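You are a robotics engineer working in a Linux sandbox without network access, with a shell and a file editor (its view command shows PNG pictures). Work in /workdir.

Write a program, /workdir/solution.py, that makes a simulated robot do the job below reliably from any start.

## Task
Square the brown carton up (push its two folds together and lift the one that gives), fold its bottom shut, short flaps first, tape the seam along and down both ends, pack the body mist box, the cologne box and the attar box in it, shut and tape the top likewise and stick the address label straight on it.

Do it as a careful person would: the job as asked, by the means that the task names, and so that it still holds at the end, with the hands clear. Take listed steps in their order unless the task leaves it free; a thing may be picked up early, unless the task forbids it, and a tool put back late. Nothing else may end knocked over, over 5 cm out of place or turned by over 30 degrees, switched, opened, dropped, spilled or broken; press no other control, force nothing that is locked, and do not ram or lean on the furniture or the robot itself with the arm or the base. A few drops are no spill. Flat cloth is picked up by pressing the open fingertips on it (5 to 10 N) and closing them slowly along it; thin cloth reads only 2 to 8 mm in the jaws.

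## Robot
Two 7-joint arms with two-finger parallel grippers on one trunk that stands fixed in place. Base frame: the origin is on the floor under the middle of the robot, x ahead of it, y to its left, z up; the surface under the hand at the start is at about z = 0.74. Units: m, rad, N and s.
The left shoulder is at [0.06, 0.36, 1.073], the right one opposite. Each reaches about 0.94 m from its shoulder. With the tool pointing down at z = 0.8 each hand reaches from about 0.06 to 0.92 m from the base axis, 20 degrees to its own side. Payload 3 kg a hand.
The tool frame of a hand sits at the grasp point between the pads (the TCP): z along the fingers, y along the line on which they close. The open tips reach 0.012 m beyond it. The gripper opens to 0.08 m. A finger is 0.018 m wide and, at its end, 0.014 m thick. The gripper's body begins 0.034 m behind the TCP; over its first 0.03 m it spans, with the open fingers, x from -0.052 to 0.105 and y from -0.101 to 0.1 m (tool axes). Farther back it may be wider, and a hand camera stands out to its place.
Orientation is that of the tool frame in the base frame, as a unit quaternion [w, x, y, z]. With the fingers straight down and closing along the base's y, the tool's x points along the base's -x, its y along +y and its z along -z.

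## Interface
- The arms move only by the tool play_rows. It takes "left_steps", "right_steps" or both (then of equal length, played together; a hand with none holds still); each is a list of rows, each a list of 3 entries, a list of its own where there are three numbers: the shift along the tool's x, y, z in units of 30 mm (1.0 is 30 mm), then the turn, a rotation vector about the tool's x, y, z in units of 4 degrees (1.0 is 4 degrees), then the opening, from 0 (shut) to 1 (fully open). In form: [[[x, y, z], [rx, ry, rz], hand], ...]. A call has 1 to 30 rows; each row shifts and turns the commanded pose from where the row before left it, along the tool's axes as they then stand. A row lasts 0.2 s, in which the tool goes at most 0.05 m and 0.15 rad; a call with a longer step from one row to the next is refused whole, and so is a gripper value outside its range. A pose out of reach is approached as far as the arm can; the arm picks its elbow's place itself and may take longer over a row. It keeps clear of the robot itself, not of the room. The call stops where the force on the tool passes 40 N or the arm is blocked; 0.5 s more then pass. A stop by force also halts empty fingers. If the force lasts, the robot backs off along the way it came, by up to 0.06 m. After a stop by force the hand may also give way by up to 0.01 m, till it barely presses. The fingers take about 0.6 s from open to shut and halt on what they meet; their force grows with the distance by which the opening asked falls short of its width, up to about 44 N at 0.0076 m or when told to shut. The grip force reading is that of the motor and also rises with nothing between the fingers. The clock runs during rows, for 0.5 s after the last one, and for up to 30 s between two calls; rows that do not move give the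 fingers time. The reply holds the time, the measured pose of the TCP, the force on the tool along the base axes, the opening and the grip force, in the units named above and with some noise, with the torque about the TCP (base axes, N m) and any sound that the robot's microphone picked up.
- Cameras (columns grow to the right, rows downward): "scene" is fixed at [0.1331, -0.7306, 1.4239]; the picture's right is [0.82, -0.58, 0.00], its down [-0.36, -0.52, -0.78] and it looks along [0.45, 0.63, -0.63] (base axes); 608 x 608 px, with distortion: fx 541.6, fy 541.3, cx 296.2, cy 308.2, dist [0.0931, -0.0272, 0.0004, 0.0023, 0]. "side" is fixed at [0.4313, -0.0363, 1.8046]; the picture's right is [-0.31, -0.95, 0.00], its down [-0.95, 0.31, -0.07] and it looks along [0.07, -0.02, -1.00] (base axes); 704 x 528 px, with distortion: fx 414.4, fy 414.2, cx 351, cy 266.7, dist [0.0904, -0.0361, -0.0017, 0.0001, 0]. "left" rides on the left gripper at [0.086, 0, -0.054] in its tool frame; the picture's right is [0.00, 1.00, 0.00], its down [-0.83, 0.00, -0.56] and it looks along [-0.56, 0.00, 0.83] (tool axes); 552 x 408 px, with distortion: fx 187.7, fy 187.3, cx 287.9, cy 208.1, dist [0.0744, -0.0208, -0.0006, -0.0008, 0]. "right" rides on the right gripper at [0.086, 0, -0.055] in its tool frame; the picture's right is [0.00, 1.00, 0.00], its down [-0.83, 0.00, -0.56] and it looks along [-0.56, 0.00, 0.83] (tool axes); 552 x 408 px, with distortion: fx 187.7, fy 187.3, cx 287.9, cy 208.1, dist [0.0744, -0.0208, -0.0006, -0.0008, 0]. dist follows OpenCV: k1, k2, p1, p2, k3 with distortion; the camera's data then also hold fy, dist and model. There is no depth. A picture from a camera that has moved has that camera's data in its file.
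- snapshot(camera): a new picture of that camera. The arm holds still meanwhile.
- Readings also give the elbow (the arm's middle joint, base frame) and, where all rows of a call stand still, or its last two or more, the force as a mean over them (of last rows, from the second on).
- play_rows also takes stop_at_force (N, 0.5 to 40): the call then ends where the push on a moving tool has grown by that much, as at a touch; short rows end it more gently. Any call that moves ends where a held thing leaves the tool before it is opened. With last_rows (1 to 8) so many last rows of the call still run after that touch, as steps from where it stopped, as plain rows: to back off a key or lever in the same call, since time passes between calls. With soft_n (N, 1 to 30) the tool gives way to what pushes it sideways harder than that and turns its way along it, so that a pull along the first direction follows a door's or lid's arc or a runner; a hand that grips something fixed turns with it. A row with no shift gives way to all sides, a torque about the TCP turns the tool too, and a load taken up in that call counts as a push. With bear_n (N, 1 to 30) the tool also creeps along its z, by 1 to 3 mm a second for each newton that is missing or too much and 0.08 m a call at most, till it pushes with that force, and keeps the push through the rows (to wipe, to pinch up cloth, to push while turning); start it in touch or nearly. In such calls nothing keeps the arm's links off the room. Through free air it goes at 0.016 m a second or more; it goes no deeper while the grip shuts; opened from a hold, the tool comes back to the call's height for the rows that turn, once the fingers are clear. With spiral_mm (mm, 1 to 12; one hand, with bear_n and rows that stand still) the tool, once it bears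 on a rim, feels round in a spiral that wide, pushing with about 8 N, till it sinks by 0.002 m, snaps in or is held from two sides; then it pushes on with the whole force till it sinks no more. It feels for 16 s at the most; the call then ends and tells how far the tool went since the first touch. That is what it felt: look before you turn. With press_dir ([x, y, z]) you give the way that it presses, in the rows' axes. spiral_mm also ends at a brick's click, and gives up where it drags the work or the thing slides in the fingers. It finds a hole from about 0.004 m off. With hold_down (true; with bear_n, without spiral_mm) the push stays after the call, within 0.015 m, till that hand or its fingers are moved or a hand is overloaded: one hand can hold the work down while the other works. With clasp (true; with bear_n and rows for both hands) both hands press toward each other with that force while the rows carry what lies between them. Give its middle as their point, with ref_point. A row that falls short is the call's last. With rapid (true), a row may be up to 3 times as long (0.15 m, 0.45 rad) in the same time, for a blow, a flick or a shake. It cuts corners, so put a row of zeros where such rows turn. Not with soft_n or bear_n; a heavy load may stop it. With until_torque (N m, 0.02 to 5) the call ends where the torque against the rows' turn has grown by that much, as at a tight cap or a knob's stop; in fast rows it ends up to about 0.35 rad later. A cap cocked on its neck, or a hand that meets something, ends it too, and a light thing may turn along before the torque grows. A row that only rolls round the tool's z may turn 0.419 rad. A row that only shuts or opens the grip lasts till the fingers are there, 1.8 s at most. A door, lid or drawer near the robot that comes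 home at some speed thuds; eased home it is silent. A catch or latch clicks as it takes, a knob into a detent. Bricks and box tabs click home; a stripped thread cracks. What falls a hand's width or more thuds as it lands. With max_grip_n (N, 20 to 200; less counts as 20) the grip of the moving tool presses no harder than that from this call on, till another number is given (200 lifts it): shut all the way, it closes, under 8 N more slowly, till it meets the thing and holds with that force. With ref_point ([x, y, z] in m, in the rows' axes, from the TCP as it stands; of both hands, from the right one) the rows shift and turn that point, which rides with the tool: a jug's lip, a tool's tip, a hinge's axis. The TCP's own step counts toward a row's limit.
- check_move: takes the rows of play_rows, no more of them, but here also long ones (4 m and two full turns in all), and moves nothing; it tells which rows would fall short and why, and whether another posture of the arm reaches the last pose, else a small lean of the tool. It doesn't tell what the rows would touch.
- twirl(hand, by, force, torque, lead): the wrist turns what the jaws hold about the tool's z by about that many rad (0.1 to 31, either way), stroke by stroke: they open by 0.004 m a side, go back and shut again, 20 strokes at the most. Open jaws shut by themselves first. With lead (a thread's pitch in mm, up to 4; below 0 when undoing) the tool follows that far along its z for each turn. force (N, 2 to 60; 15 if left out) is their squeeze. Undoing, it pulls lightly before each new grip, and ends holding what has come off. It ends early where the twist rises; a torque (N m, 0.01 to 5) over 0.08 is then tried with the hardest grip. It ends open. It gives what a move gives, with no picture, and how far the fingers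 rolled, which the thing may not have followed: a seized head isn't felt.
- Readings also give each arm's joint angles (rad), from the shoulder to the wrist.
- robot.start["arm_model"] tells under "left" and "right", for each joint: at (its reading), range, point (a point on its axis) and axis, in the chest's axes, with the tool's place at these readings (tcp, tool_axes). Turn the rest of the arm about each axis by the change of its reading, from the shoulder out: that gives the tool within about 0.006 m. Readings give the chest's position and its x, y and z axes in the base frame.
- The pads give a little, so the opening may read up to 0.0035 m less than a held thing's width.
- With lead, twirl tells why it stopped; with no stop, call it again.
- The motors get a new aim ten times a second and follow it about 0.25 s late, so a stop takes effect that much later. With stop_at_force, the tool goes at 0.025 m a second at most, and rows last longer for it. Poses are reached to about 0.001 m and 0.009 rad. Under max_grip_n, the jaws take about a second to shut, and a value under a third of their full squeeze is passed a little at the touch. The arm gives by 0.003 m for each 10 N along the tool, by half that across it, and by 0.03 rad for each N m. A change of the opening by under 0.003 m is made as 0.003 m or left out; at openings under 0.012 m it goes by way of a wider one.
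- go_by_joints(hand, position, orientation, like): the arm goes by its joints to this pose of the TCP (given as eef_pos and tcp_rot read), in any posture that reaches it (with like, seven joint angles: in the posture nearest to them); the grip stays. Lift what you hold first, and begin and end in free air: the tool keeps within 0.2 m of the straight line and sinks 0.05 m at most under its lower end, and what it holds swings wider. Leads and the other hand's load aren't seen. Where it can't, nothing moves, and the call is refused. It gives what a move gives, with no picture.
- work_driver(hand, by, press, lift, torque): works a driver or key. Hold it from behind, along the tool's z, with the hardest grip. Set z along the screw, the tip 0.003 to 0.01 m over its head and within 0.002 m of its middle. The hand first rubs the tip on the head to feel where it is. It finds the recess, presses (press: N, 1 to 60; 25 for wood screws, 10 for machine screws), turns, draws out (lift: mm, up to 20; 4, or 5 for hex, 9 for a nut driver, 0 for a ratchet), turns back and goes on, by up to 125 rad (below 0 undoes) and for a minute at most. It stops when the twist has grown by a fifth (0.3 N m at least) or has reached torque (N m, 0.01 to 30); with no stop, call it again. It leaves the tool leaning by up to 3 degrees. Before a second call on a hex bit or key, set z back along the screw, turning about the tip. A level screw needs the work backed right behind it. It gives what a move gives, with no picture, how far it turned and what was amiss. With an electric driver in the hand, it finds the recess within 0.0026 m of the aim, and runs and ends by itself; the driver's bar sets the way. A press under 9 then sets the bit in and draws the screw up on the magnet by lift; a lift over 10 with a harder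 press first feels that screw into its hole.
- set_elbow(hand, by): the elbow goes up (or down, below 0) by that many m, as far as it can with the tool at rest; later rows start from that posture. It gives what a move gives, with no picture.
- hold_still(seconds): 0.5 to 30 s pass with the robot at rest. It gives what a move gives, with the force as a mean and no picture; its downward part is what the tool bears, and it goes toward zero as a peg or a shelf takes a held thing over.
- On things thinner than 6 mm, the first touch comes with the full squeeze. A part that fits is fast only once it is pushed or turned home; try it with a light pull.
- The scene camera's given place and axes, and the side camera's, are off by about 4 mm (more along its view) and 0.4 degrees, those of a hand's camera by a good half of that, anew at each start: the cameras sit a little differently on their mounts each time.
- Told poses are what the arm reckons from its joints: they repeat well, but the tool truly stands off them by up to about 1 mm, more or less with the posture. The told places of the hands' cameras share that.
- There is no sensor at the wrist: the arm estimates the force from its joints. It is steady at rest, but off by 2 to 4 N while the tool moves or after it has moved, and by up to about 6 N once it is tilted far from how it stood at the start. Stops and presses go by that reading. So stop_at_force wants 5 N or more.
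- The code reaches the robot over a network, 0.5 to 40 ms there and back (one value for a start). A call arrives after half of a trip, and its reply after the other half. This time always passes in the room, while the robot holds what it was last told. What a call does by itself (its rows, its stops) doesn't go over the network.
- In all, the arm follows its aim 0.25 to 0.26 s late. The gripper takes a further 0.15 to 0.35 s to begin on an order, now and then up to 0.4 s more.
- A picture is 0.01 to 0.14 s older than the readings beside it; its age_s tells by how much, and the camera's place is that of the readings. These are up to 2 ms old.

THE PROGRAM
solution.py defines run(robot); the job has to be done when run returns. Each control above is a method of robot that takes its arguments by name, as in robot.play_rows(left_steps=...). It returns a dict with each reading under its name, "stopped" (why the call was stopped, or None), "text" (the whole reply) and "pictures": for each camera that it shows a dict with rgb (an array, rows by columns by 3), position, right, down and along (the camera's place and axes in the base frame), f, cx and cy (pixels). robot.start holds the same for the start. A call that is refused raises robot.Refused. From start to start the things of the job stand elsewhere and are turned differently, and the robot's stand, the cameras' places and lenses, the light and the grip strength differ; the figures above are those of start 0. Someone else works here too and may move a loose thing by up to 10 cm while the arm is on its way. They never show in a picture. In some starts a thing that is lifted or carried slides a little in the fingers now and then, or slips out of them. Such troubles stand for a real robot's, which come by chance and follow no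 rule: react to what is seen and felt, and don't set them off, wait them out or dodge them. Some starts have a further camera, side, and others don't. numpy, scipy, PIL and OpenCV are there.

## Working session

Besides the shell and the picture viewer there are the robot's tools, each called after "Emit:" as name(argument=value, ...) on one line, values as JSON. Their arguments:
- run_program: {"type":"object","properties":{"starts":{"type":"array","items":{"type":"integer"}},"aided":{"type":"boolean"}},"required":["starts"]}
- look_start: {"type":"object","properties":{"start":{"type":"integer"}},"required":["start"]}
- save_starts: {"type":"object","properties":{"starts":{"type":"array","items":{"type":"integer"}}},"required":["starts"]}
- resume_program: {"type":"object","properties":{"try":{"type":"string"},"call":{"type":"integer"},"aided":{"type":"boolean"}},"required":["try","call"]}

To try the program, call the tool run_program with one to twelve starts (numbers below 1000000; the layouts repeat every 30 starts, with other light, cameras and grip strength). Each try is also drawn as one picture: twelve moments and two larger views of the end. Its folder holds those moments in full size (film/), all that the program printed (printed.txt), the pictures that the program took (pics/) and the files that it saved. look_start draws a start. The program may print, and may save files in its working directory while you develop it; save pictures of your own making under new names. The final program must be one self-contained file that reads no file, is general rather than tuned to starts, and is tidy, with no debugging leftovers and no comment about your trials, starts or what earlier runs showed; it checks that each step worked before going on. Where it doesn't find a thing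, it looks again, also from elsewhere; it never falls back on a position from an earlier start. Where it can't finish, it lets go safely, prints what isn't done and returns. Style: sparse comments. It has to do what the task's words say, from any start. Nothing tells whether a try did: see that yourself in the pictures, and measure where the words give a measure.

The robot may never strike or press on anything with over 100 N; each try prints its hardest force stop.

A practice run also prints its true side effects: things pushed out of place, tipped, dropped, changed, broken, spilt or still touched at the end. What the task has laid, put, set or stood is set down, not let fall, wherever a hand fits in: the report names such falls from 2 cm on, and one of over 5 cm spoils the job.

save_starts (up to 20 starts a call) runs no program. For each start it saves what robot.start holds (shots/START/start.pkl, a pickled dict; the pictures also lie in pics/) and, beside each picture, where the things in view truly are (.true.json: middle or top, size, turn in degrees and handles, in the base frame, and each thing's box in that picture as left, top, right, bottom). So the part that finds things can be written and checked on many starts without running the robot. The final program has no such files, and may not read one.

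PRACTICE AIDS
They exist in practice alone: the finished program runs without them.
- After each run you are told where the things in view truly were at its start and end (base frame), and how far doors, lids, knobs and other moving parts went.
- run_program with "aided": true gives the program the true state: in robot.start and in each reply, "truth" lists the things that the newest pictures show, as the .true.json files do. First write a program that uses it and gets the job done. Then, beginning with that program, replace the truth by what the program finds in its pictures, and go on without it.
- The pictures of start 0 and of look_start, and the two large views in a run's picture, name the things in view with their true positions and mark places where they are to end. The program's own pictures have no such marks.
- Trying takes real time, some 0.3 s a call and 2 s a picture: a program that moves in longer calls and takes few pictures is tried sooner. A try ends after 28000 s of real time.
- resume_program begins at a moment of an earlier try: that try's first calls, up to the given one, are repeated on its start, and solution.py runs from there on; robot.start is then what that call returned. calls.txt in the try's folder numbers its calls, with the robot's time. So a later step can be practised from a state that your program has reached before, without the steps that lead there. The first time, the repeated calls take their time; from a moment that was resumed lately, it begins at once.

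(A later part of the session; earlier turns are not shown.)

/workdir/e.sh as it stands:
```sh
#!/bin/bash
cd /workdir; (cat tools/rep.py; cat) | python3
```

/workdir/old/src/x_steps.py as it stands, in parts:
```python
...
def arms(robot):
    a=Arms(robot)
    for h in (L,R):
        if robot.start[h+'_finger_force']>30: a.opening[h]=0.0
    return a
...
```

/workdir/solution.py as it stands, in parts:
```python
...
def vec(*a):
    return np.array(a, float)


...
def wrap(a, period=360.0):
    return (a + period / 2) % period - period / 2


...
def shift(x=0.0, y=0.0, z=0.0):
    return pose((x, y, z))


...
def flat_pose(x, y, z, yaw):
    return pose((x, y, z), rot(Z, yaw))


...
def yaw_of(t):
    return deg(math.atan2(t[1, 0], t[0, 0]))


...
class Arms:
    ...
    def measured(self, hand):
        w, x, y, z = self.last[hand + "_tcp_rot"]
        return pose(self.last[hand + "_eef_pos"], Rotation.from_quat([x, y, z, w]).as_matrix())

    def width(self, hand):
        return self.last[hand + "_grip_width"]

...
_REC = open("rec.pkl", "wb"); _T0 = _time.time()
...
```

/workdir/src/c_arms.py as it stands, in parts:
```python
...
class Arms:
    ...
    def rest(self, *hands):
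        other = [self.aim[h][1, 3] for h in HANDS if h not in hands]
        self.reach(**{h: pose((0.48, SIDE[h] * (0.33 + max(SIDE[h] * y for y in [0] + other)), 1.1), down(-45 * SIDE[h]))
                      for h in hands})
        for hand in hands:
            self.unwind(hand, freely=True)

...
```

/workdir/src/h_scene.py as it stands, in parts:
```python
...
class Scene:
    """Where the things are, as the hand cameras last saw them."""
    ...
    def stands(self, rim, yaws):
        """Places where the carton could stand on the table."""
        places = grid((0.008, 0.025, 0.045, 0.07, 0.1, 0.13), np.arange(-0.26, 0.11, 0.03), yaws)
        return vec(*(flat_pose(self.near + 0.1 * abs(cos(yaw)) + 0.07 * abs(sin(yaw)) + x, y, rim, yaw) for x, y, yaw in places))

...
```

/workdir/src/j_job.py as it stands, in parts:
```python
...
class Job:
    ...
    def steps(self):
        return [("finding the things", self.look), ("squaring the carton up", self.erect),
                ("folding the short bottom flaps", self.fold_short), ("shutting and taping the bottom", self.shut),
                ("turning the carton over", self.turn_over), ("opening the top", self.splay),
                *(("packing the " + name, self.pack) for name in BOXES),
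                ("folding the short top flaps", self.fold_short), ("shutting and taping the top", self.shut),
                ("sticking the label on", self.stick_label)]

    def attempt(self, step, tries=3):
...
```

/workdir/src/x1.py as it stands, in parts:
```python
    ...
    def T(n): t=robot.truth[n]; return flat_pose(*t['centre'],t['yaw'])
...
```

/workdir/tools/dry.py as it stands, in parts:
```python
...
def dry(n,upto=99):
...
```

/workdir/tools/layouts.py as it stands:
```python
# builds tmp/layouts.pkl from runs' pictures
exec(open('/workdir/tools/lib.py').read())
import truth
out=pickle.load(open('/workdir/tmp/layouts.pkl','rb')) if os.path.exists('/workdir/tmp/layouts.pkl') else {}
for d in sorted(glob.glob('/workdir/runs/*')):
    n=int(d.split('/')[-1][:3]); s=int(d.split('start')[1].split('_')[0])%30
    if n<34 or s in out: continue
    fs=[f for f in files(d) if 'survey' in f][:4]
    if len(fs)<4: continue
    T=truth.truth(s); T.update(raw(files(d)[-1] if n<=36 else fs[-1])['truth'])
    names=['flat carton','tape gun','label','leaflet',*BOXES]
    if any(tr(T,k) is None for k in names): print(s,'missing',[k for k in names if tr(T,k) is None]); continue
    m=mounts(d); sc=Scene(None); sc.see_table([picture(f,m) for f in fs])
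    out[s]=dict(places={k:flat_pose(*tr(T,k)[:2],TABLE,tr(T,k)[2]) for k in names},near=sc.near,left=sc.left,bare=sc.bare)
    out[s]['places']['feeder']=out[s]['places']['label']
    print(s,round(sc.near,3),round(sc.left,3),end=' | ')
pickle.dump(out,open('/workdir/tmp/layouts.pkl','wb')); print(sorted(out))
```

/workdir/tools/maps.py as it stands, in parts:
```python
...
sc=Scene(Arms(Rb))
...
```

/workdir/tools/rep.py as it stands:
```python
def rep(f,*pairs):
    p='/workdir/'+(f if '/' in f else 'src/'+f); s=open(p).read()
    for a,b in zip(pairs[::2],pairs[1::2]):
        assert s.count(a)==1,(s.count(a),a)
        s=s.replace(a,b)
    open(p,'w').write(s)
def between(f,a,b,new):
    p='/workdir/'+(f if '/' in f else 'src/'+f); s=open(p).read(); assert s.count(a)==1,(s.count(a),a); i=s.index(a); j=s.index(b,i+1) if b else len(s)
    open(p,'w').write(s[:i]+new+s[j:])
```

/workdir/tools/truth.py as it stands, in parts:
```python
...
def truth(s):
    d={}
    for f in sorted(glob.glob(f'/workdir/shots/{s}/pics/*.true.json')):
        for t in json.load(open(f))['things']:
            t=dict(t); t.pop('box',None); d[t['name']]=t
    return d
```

```bash
cd /workdir && cat > src/dev.py <<'E'


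# ---- DEV
import time as _time, pickle as _pickle, sys as _sys, traceback as _tb, zlib as _z, base64 as _b64
np.set_printoptions(precision=4, suppress=True, linewidth=200)
_LOG = open("log.txt", "w"); _REC = open("rec.pkl", "wb"); _T0 = _time.time()
_RESUME = None; _UPTO = 99; _STRICT = False; _PEEK = ()
def log(*a):
    print(*a, file=_LOG); _LOG.flush()
def _where(n=2):
    f = _sys._getframe(); out = []
    while f:
        if isinstance(f.f_locals.get('self'), (Job, Roller, Scene)) and f.f_code.co_name not in ('attempt', 'shoot') and f.f_code.co_name[0] not in '_<': out.append(f.f_code.co_name)
        f = f.f_back
    return '.'.join(out[:n])
class Spy:
    def __init__(s, robot):
        s._r = robot; s.start = robot.start; s.Refused = robot.Refused; s.n = 0; s.truth = {}; s.fresh = set(); s.seen = {}; s.k = 0; s.last = robot.start; s.take(robot.start); s.brief(); s.tag = ''
    def take(s, r):
        if r.get("truth"):
            s.fresh = set()
            for t in r["truth"]:
                n = t["name"].replace("brown carton ", ""); s.truth[n] = t; s.fresh.add(n)
    def __getattr__(s, name):
        f = getattr(s._r, name)
        def g(**kw):
            s.n += 1
            try: r = f(**kw)
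            except s.Refused as e:
                log(f"!#{s.n} {name} REFUSED {e}"); raise
            s.take(r)
            if "clock" in r:
                s.last = r; w = _where()
                _pickle.dump((name, kw, {**{k: v for k, v in r.items() if k != "pictures"}, 'call': s.n, 'where': w}), _REC); _REC.flush()
                extra = [l[:140] for l in r["text"].split("\n") if not l.startswith(("left_", "right_", "chest", "clock", "left joints", "right joints", "stops so far"))]
                hs = [h for h in (L, R) if h + "_steps" in kw or kw.get("hand") == h] or [L, R]
                bad = any(not e.startswith('heard') or 'thud' in e for e in extra)
                log(f"{'!' * bad}#{s.n} {w}{'/J' * (name == 'go_by_joints')} t={r['clock']}", *[f"{h[0].upper()}{r[h+'_eef_pos']} F{np.round(r[h+'_wrist_force']).astype(int).tolist()} w{r[h+'_grip_width']}".replace(", ", ",") for h in hs], *extra, s.brief())
            return r
        return g
    def brief(s):
        out = []
        for n in sorted(s.fresh, key=lambda n: n.split()[1:2] + [n]):
            t = s.truth[n]
            if "now" in t: k, x, v = "".join(w[0] for w in n.split()[:2]), vec(t['now'] / 2.5), f"{t['now']:.0f}"
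            else:
                c = t.get('centre', t.get('top')); k = n.replace("brown ", "").replace("red tape ", "").replace("address ", "")[:6]
                x = vec(*np.array(c) / 0.0015, t.get('yaw', 0) / 1.5, t.get('tilt', 0) / 1.5); v = f"{np.round(np.array(c) * 1000).astype(int).tolist()}y{t.get('yaw'):.0f}t{t.get('tilt')}".replace(" ", "")
            if k in ("bw", "lw", "inside"):
                if k == "inside" or "right wall" in s.fresh: continue
                a = t['now'] if k == 'lw' else 180 - t['now']; k, x, v = "rw", vec(a / 2.5), f"{a:.0f}"
            if n in ("label feeder", "carton leaflet"): k = n[-6:]
            if k not in s.seen: s.seen[k] = x
            if np.abs(s.seen[k] - x).max() > 1: out.append(f"{k}={v}"); s.seen[k] = x
        return "| " + " ".join(out) if out else ""
    def snapshot(s, camera, tag=None):
        r = s.__getattr__("snapshot")(camera=camera); p = dict(r["pictures"][camera]); s.k += 1; tag = tag or _where()
        name = f"d{s.k:03d}_{tag}_{camera}"
        cv2.imwrite(name + ".png", p.pop("rgb")[:, :, ::-1]); p["truth"] = dict(s.truth); p["fresh"] = set(s.fresh); p["call"] = s.n
        if camera in HANDS: p['tool'] = s.job.arms.measured(camera); p['opening'] = s.job.arms.width(camera); sc = s.job.scene; p['belief'] = (sc.carton, sc.skew, sc.flaps.copy(), dict(sc.places))
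        _pickle.dump(p, open(name + ".pkl", "wb")); log("pic", s.k, tag, camera, s.brief())
        return r
def _true(T, n):
    k = {'flat carton': 'brown carton', 'tape gun': 'red tape gun', 'label': 'address label', 'leaflet': 'carton leaflet'}.get(n, n)
    if k not in T: return None
    F = flat_pose(*T[k]['centre'], T[k]['yaw'] + 90 * ('box' in n))
    return F @ shift(0.07) if n == 'flat carton' else F
def _fmt(K): return f'({K[0,3]:.3f},{K[1,3]:.3f},{yaw_of(K):.0f})'
def _err(K, T): return '' if T is None else f' err {(K[0,3]-T[0,3])*1000:.0f},{(K[1,3]-T[1,3])*1000:.0f},{wrap(yaw_of(K)-yaw_of(T),180):.1f}'
_see, _see_carton, _fit, _spot = Scene.see, Scene.see_carton, fit, spot; _Q = []
def fit(*a):
    r = _fit(*a); _Q.append(f'{r[1]:.2f}'); return r
def spot(*a):
    r = _spot(*a); _Q.append(f's{r[1]:.2f}'); return r
def _see2(self, name, *a, **k):
    _Q.clear(); r = _see(self, name, *a, **k)
    log('@see', name, *_Q, _fmt(self.places[name]) + _err(self.places[name], _true(self.arms.robot.truth, name)) if r else 'NOT SEEN'); return r
def _see_carton2(self, *a, **k):
    _Q.clear(); r = _see_carton(self, *a, **k); t = self.arms.robot.truth.get('inside')
    log('@carton', self.arms.robot.k, *_Q, _fmt(self.carton) + _err(self.carton, t and flat_pose(*t['top'], t['yaw'])) + f' skew {self.skew:.0f} {self.flaps.round().astype(int).tolist()}' if r else 'NOT SEEN'); return r
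Scene.see, Scene.see_carton = _see2, _see_carton2
def run(robot):
    spy = Spy(robot); first = 0
    if _RESUME:
        st = _pickle.loads(_z.decompress(_b64.b64decode(_RESUME))); spy.start = st['start']; first = st['k']; spy.n = st['n']; spy.truth = st['truth']; spy.seen = st['seen']
    job = spy.job = Job(spy)
    if _RESUME:
        job.__dict__.update(st['job']); job.scene.__dict__.update(st['scene']); job.arms.__dict__.update(st['arms'])
    strip = lambda r: {k: v for k, v in r.items() if k not in ('pictures', 'truth')}
    for k, (name, step) in list(enumerate(job.steps()))[first:_UPTO]:
        job.arms.last = strip(job.arms.last); but = lambda o, *n: {a: b for a, b in o.__dict__.items() if a not in n}
        open(f'state{k:02d}.z', 'wb').write(_z.compress(_pickle.dumps(dict(k=k, n=spy.n, start=strip(spy.start), truth=spy.truth, seen=spy.seen, job=but(job, 'arms', 'scene'), scene=but(job.scene, 'arms'), arms=but(job.arms, 'robot', 'chains')))))
        log(f'== {k} {name} call {spy.n} real {_time.time() - _T0:.0f}', *([s[0] + _fmt(v) for s, v in job.stands.items()] if k == 1 else []))
        def traced():
            try: step()
            except Failed as e:
                log('!FAILED', str(e)[:100], [f.name for f in _tb.extract_tb(e.__traceback__)][1:-2]); spy.snapshot('scene', 'fail')
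                if _STRICT: raise KeyError(e)
                raise
        try: job.attempt(traced)
        except (Failed, KeyError, robot.Refused) as e:
            print('Stopped at', k, name, str(e)[:100]); log('!STOP', k, repr(e)[:100]); return
        except Exception:
            log('!CRASH', _tb.format_exc()); raise
        if k in _PEEK: spy.snapshot('scene', f'after{k}')
    job.arms.rest(*HANDS); log('== done real', round(_time.time() - _T0))
E
cat > mk.sh <<'E'
#!/bin/bash
# mk.sh "py settings" [rundir step] : dev build; prints the call number to resume from
cd /workdir; cat src/[a-w]_*.py src/dev.py > solution.py; echo "$1" >> solution.py
if [ -n "$2" ]; then python3 - <<F
import zlib,base64,pickle,glob
d=glob.glob('runs/$2*')[0]; b=open(f'{d}/state{$3:02d}.z','rb').read(); print(d,'call',pickle.loads(zlib.decompress(b))['n']); open('solution.py','a').write(f'_RESUME={base64.b64encode(b)!r}\n')
F
fi
python3 -m py_compile solution.py
E
cat > l.sh <<'E'
#!/bin/bash
# l.sh [regex] [run prefix] : log lines (default: steps, vision, troubles)
cd /workdir; r=${2:-$(ls runs | tail -1 | cut -c1-3)}
for d in runs/$r*; do echo "--- $d"; grep -E "${1:-^[=@!]}" $d/log.txt | sed -E 's/([LR])\[[^]]*\] F/\1/g; s/ w0\.0[78][0-9]*//g; s/ w0\.0/ w/g; s/ t=[0-9.]*//' | cut -c1-${W:-190}; done
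E
rm src/x1.py; ./mk.sh "_STRICT=True; _PEEK=range(12)"
```

```text
(no output)
```

Emit:
run_program(starts=[0,13,8], aided=true)

```text
start 0: the program ran to its end; ended at 366 s after 191 calls; force stops 0; side effects: wk gun is still touched; picture: runs/037_start0/film.png
truly, at the start (base frame, m): brown carton middle [0.498, -0.147, 0.742], turned -76.0 degrees; body mist box middle [0.406, 0.089, 0.758], turned -33.0 degrees; brown carton inside top [0.455, -0.158, 0.813], turned -76.0 degrees; cologne box middle [0.665, 0.143, 0.758], turned -73.0 degrees; attar box middle [0.525, 0.048, 0.758], turned 152.0 degrees; address label middle [0.636, -0.085, 0.815], turned -77.0 degrees; brown carton back top flap middle [0.616, -0.262, 0.751], turned to 0.0 degrees (shut 90.0, open 0.0); brown carton right top flap middle [0.62, -0.292, 0.744], turned to -0.0 degrees (shut 90.0, open 0.0); brown carton back wall middle [0.533, -0.283, 0.751], turned to 178.0 degrees (shut 90.0, open 0.0); brown carton right wall middle [0.54, -0.312, 0.744], turned to 2.0 degrees (shut 90.0, open 0.0); brown carton back bottom flap middle [0.449, -0.304, 0.751], turned to 0.0 degrees (shut 90.0, open 0.0); brown carton front top flap middle [0.582, -0.126, 0.742], turned to 0.0 degrees (shut 90.0, open 0.0); brown carton right bottom flap middle [0.46, -0.332, 0.744], turned to -0.0 degrees (shut 90.0, open 0.0); label feeder middle [0.678, -0.076, 0.777], turned -77.0 degrees; brown carton left top flap middle [0.571, -0.098, 0.748], turned to 0.0 degrees (shut 90.0, open 0.0); red tape gun middle [0.469, -0.477, 0.769], turned 13.0 degrees
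truly, at the end (base frame, m): brown carton middle [0.279, -0.015, 0.861], turned -144.0 degrees; body mist box middle [0.43, 0.34, 0.758], turned -45.0 degrees; brown carton inside top [0.322, -0.073, 0.906], turned -144.0 degrees; cologne box middle [0.76, 0.19, 0.758], turned -90.0 degrees; attar box middle [0.76, 0.309, 0.758], turned 135.0 degrees; address label middle [0.636, -0.085, 0.815], turned -77.0 degrees; red tape gun middle [0.4, -0.024, 1.031], turned 30.0 degrees; brown carton left wall middle [0.401, -0.015, 0.861], turned to 87.3 degrees (shut 90.0, open 0.0); brown carton left bottom flap middle [0.372, -0.034, 0.904], turned to 96.2 degrees (shut 90.0, open 0.0); brown carton left top flap middle [0.401, -0.015, 0.779], turned to 0.0 degrees (shut 90.0, open 0.0); brown carton front bottom flap middle [0.3, -0.043, 0.912], turned to 90.3 degrees (shut 90.0, open 0.0); brown carton back bottom flap middle [0.338, -0.106, 0.912], turned to 90.2 degrees (shut 90.0, open 0.0); brown carton right bottom flap middle [0.266, -0.115, 0.908], turned to 90.0 degrees (shut 90.0, open 0.0); brown carton back wall middle [0.359, -0.134, 0.861], turned to 92.7 degrees (shut 90.0, open 0.0); brown carton front top flap middle [0.28, -0.015, 0.775], turned to 0.8 degrees (shut 90.0, open 0.0); brown carton back top flap middle [0.358, -0.134, 0.775], turned to 1.3 degrees (shut 90.0, open 0.0)
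truly, parts that move: brown carton back top flap turns from 90 (shut) to 0 (open) degrees: 0 at the start, 0 to 8 on the way, 1.3 at the end; brown carton right top flap turns from 90 (shut) to 0 (open) degrees: -0 at the start, -0 to -0 on the way, -0 at the end; brown carton back wall turns from 90 (shut) to 0 (open) degrees: 178 at the start, 45 to 178 on the way, 92.7 at the end; brown carton right wall turns from 90 (shut) to 0 (open) degrees: 2 at the start, 2 to 135 on the way, 87.3 at the end; brown carton back bottom flap turns from 90 (shut) to 0 (open) degrees: 0 at the start, -0.7 to 90.5 on the way, 90.2 at the end; brown carton front top flap turns from 90 (shut) to 0 (open) degrees: 0 at the start, -0.3 to 1.9 on the way, 0.8 at the end; brown carton right bottom flap turns from 90 (shut) to 0 (open) degrees: -0 at the start, -0 to 153.6 on the way, 90 at the end; brown carton left top flap turns from 90 (shut) to 0 (open) degrees: 0 at the start, 0 to 0 on the way, 0 at the end
Stopped at 3 shutting and taping the bottom Failed('the hand did not come down on the flaps')

start 13: the program ran to its end; ended at 348 s after 187 calls; force stops 0; side effects: wk carton left is still touched; wk carton left bottom is still touched; wk gun is still touched; picture: runs/037_start13/film.png
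truly, at the start (base frame, m): brown carton middle [0.447, -0.113, 0.742], turned -93.0 degrees; body mist box middle [0.374, 0.104, 0.758], turned 26.0 degrees; brown carton inside top [0.402, -0.11, 0.813], turned -93.0 degrees; cologne box middle [0.481, 0.102, 0.758], turned 171.0 degrees; attar box middle [0.411, 0.231, 0.758], turned 61.0 degrees; address label middle [0.619, -0.047, 0.815], turned -107.0 degrees; brown carton back top flap middle [0.525, -0.257, 0.751], turned to 0.0 degrees (shut 90.0, open 0.0); brown carton back wall middle [0.439, -0.253, 0.751], turned to 178.0 degrees (shut 90.0, open 0.0); brown carton right top flap middle [0.52, -0.287, 0.744], turned to -0.0 degrees (shut 90.0, open 0.0); brown carton right wall middle [0.438, -0.283, 0.744], turned to 2.0 degrees (shut 90.0, open 0.0); brown carton front top flap middle [0.533, -0.118, 0.742], turned to 0.0 degrees (shut 90.0, open 0.0); brown carton left top flap middle [0.531, -0.087, 0.748], turned to 0.0 degrees (shut 90.0, open 0.0); brown carton left wall middle [0.448, -0.083, 0.748], turned to 2.0 degrees (shut 90.0, open 0.0); brown carton back bottom flap middle [0.353, -0.248, 0.751], turned to 0.0 degrees (shut 90.0, open 0.0); brown carton right bottom flap middle [0.355, -0.278, 0.744], turned to -0.0 degrees (shut 90.0, open 0.0); brown carton front bottom flap middle [0.361, -0.108, 0.742], turned to 0.0 degrees (shut 90.0, open 0.0)
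truly, at the end (base frame, m): brown carton middle [0.297, -0.04, 0.861], turned -143.0 degrees; body mist box middle [0.729, 0.221, 0.758], turned 0.0 degrees; brown carton inside top [0.34, -0.098, 0.906], turned -143.0 degrees; cologne box middle [0.76, 0.37, 0.758], turned 180.0 degrees; attar box middle [0.399, 0.4, 0.758], turned 90.0 degrees; address label middle [0.619, -0.047, 0.815], turned -107.0 degrees; red tape gun middle [0.458, -0.02, 1.023], turned 34.0 degrees; brown carton left wall middle [0.422, -0.036, 0.861], turned to 90.6 degrees (shut 90.0, open 0.0); brown carton left bottom flap middle [0.394, -0.058, 0.907], turned to 92.6 degrees (shut 90.0, open 0.0); brown carton front bottom flap middle [0.318, -0.069, 0.912], turned to 90.3 degrees (shut 90.0, open 0.0); brown carton left top flap middle [0.422, -0.036, 0.779], turned to -0.0 degrees (shut 90.0, open 0.0); brown carton back bottom flap middle [0.363, -0.126, 0.912], turned to 90.3 degrees (shut 90.0, open 0.0); brown carton back wall middle [0.384, -0.154, 0.862], turned to 89.4 degrees (shut 90.0, open 0.0); brown carton front top flap middle [0.297, -0.041, 0.775], turned to 0.4 degrees (shut 90.0, open 0.0); brown carton right bottom flap middle [0.287, -0.137, 0.908], turned to 89.9 degrees (shut 90.0, open 0.0); brown carton back top flap middle [0.384, -0.153, 0.775], turned to 1.7 degrees (shut 90.0, open 0.0)
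truly, parts that move: brown carton back top flap turns from 90 (shut) to 0 (open) degrees: 0 at the start, 0 to 7.7 on the way, 1.7 at the end; brown carton back wall turns from 90 (shut) to 0 (open) degrees: 178 at the start, 45 to 178 on the way, 89.4 at the end; brown carton right top flap turns from 90 (shut) to 0 (open) degrees: -0 at the start, -0 to -0 on the way, 0 at the end; brown carton right wall turns from 90 (shut) to 0 (open) degrees: 2 at the start, 2 to 135 on the way, 90.6 at the end; brown carton front top flap turns from 90 (shut) to 0 (open) degrees: 0 at the start, 0 to 2.6 on the way, 0.4 at the end; brown carton left top flap turns from 90 (shut) to 0 (open) degrees: 0 at the start, 0 to 0 on the way, -0 at the end; brown carton left wall turns from 90 (shut) to 0 (open) degrees: 2 at the start, 2 to 135 on the way, 90.6 at the end; brown carton back bottom flap turns from 90 (shut) to 0 (open) degrees: 0 at the start, -0.2 to 90.3 on the way, 90.3 at the end
Stopped at 3 shutting and taping the bottom Failed('the hand did not come down on the flaps')

start 8: the program ran to its end; ended at 319 s after 169 calls; force stops 0; side effects: wk gun is still touched; picture: runs/037_start8/film.png
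truly, at the start (base frame, m): brown carton middle [0.495, -0.09, 0.742], turned -90.0 degrees; body mist box middle [0.387, 0.097, 0.758], turned -72.0 degrees; brown carton inside top [0.45, -0.09, 0.813], turned -90.0 degrees; cologne box middle [0.598, 0.15, 0.758], turned 178.0 degrees; attar box middle [0.449, 0.232, 0.758], turned -26.0 degrees; address label middle [0.688, 0.04, 0.815], turned -90.0 degrees; brown carton back wall middle [0.495, -0.23, 0.751], turned to 178.0 degrees (shut 90.0, open 0.0); brown carton back top flap middle [0.581, -0.23, 0.751], turned to 0.0 degrees (shut 90.0, open 0.0); brown carton right wall middle [0.495, -0.26, 0.744], turned to 2.0 degrees (shut 90.0, open 0.0); brown carton right top flap middle [0.577, -0.26, 0.744], turned to -0.0 degrees (shut 90.0, open 0.0); brown carton back bottom flap middle [0.409, -0.23, 0.751], turned to 0.0 degrees (shut 90.0, open 0.0); brown carton left wall middle [0.495, -0.06, 0.748], turned to 2.0 degrees (shut 90.0, open 0.0); brown carton front top flap middle [0.581, -0.09, 0.742], turned to 0.0 degrees (shut 90.0, open 0.0); brown carton right bottom flap middle [0.413, -0.26, 0.744], turned to -0.0 degrees (shut 90.0, open 0.0); brown carton left top flap middle [0.577, -0.06, 0.748], turned to 0.0 degrees (shut 90.0, open 0.0); brown carton front bottom flap middle [0.409, -0.09, 0.742], turned to 0.0 degrees (shut 90.0, open 0.0)
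truly, at the end (base frame, m): brown carton middle [0.333, -0.092, 0.861], turned -152.0 degrees; body mist box middle [0.458, 0.4, 0.758], turned -90.0 degrees; brown carton inside top [0.366, -0.155, 0.906], turned -152.0 degrees; cologne box middle [0.761, 0.221, 0.758], turned -180.0 degrees; attar box middle [0.76, 0.371, 0.758], turned 0.0 degrees; address label middle [0.688, 0.04, 0.815], turned -90.0 degrees; red tape gun middle [0.448, -0.108, 1.033], turned 23.0 degrees; brown carton left wall middle [0.456, -0.108, 0.861], turned to 89.6 degrees (shut 90.0, open 0.0); brown carton left bottom flap middle [0.425, -0.125, 0.908], turned to 89.7 degrees (shut 90.0, open 0.0); brown carton left top flap middle [0.456, -0.108, 0.779], turned to 0.0 degrees (shut 90.0, open 0.0); brown carton front bottom flap middle [0.35, -0.123, 0.912], turned to 90.0 degrees (shut 90.0, open 0.0); brown carton back bottom flap middle [0.383, -0.188, 0.912], turned to 90.0 degrees (shut 90.0, open 0.0); brown carton right bottom flap middle [0.308, -0.186, 0.908], turned to 89.7 degrees (shut 90.0, open 0.0); brown carton back wall middle [0.399, -0.219, 0.861], turned to 90.4 degrees (shut 90.0, open 0.0); brown carton front top flap middle [0.333, -0.092, 0.775], turned to 1.0 degrees (shut 90.0, open 0.0); brown carton back top flap middle [0.399, -0.219, 0.775], turned to 1.4 degrees (shut 90.0, open 0.0)
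truly, parts that move: brown carton back wall turns from 90 (shut) to 0 (open) degrees: 178 at the start, 45 to 178 on the way, 90.4 at the end; brown carton back top flap turns from 90 (shut) to 0 (open) degrees: 0 at the start, 0 to 7.8 on the way, 1.4 at the end; brown carton right wall turns from 90 (shut) to 0 (open) degrees: 2 at the start, 2 to 135 on the way, 89.6 at the end; brown carton right top flap turns from 90 (shut) to 0 (open) degrees: -0 at the start, -0 to -0 on the way, -0 at the end; brown carton back bottom flap turns from 90 (shut) to 0 (open) degrees: 0 at the start, -0.2 to 90.3 on the way, 90 at the end; brown carton left wall turns from 90 (shut) to 0 (open) degrees: 2 at the start, 2 to 135 on the way, 89.6 at the end; brown carton front top flap turns from 90 (shut) to 0 (open) degrees: 0 at the start, -0.4 to 3 on the way, 1 at the end; brown carton right bottom flap turns from 90 (shut) to 0 (open) degrees: -0 at the start, -0 to 155.8 on the way, 89.7 at the end
Stopped at 3 shutting and taping the bottom Failed('the hand did not come down on the flaps')
```

```bash
cd /workdir && wc -l src/*.py && ls runs | tail
```

```text
  116 src/a_base.py
   91 src/b_kin.py
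  165 src/c_arms.py
  106 src/dev.py
  139 src/e_poses.py
  171 src/f_cam.py
   78 src/g_looks.py
  156 src/h_scene.py
   48 src/i_keys.py
  413 src/j_job.py
 1483 total
036_start13
036_start14
036_start15
036_start16
036_start18
036_start19
036_start20
037_start0
037_start13
037_start8
```

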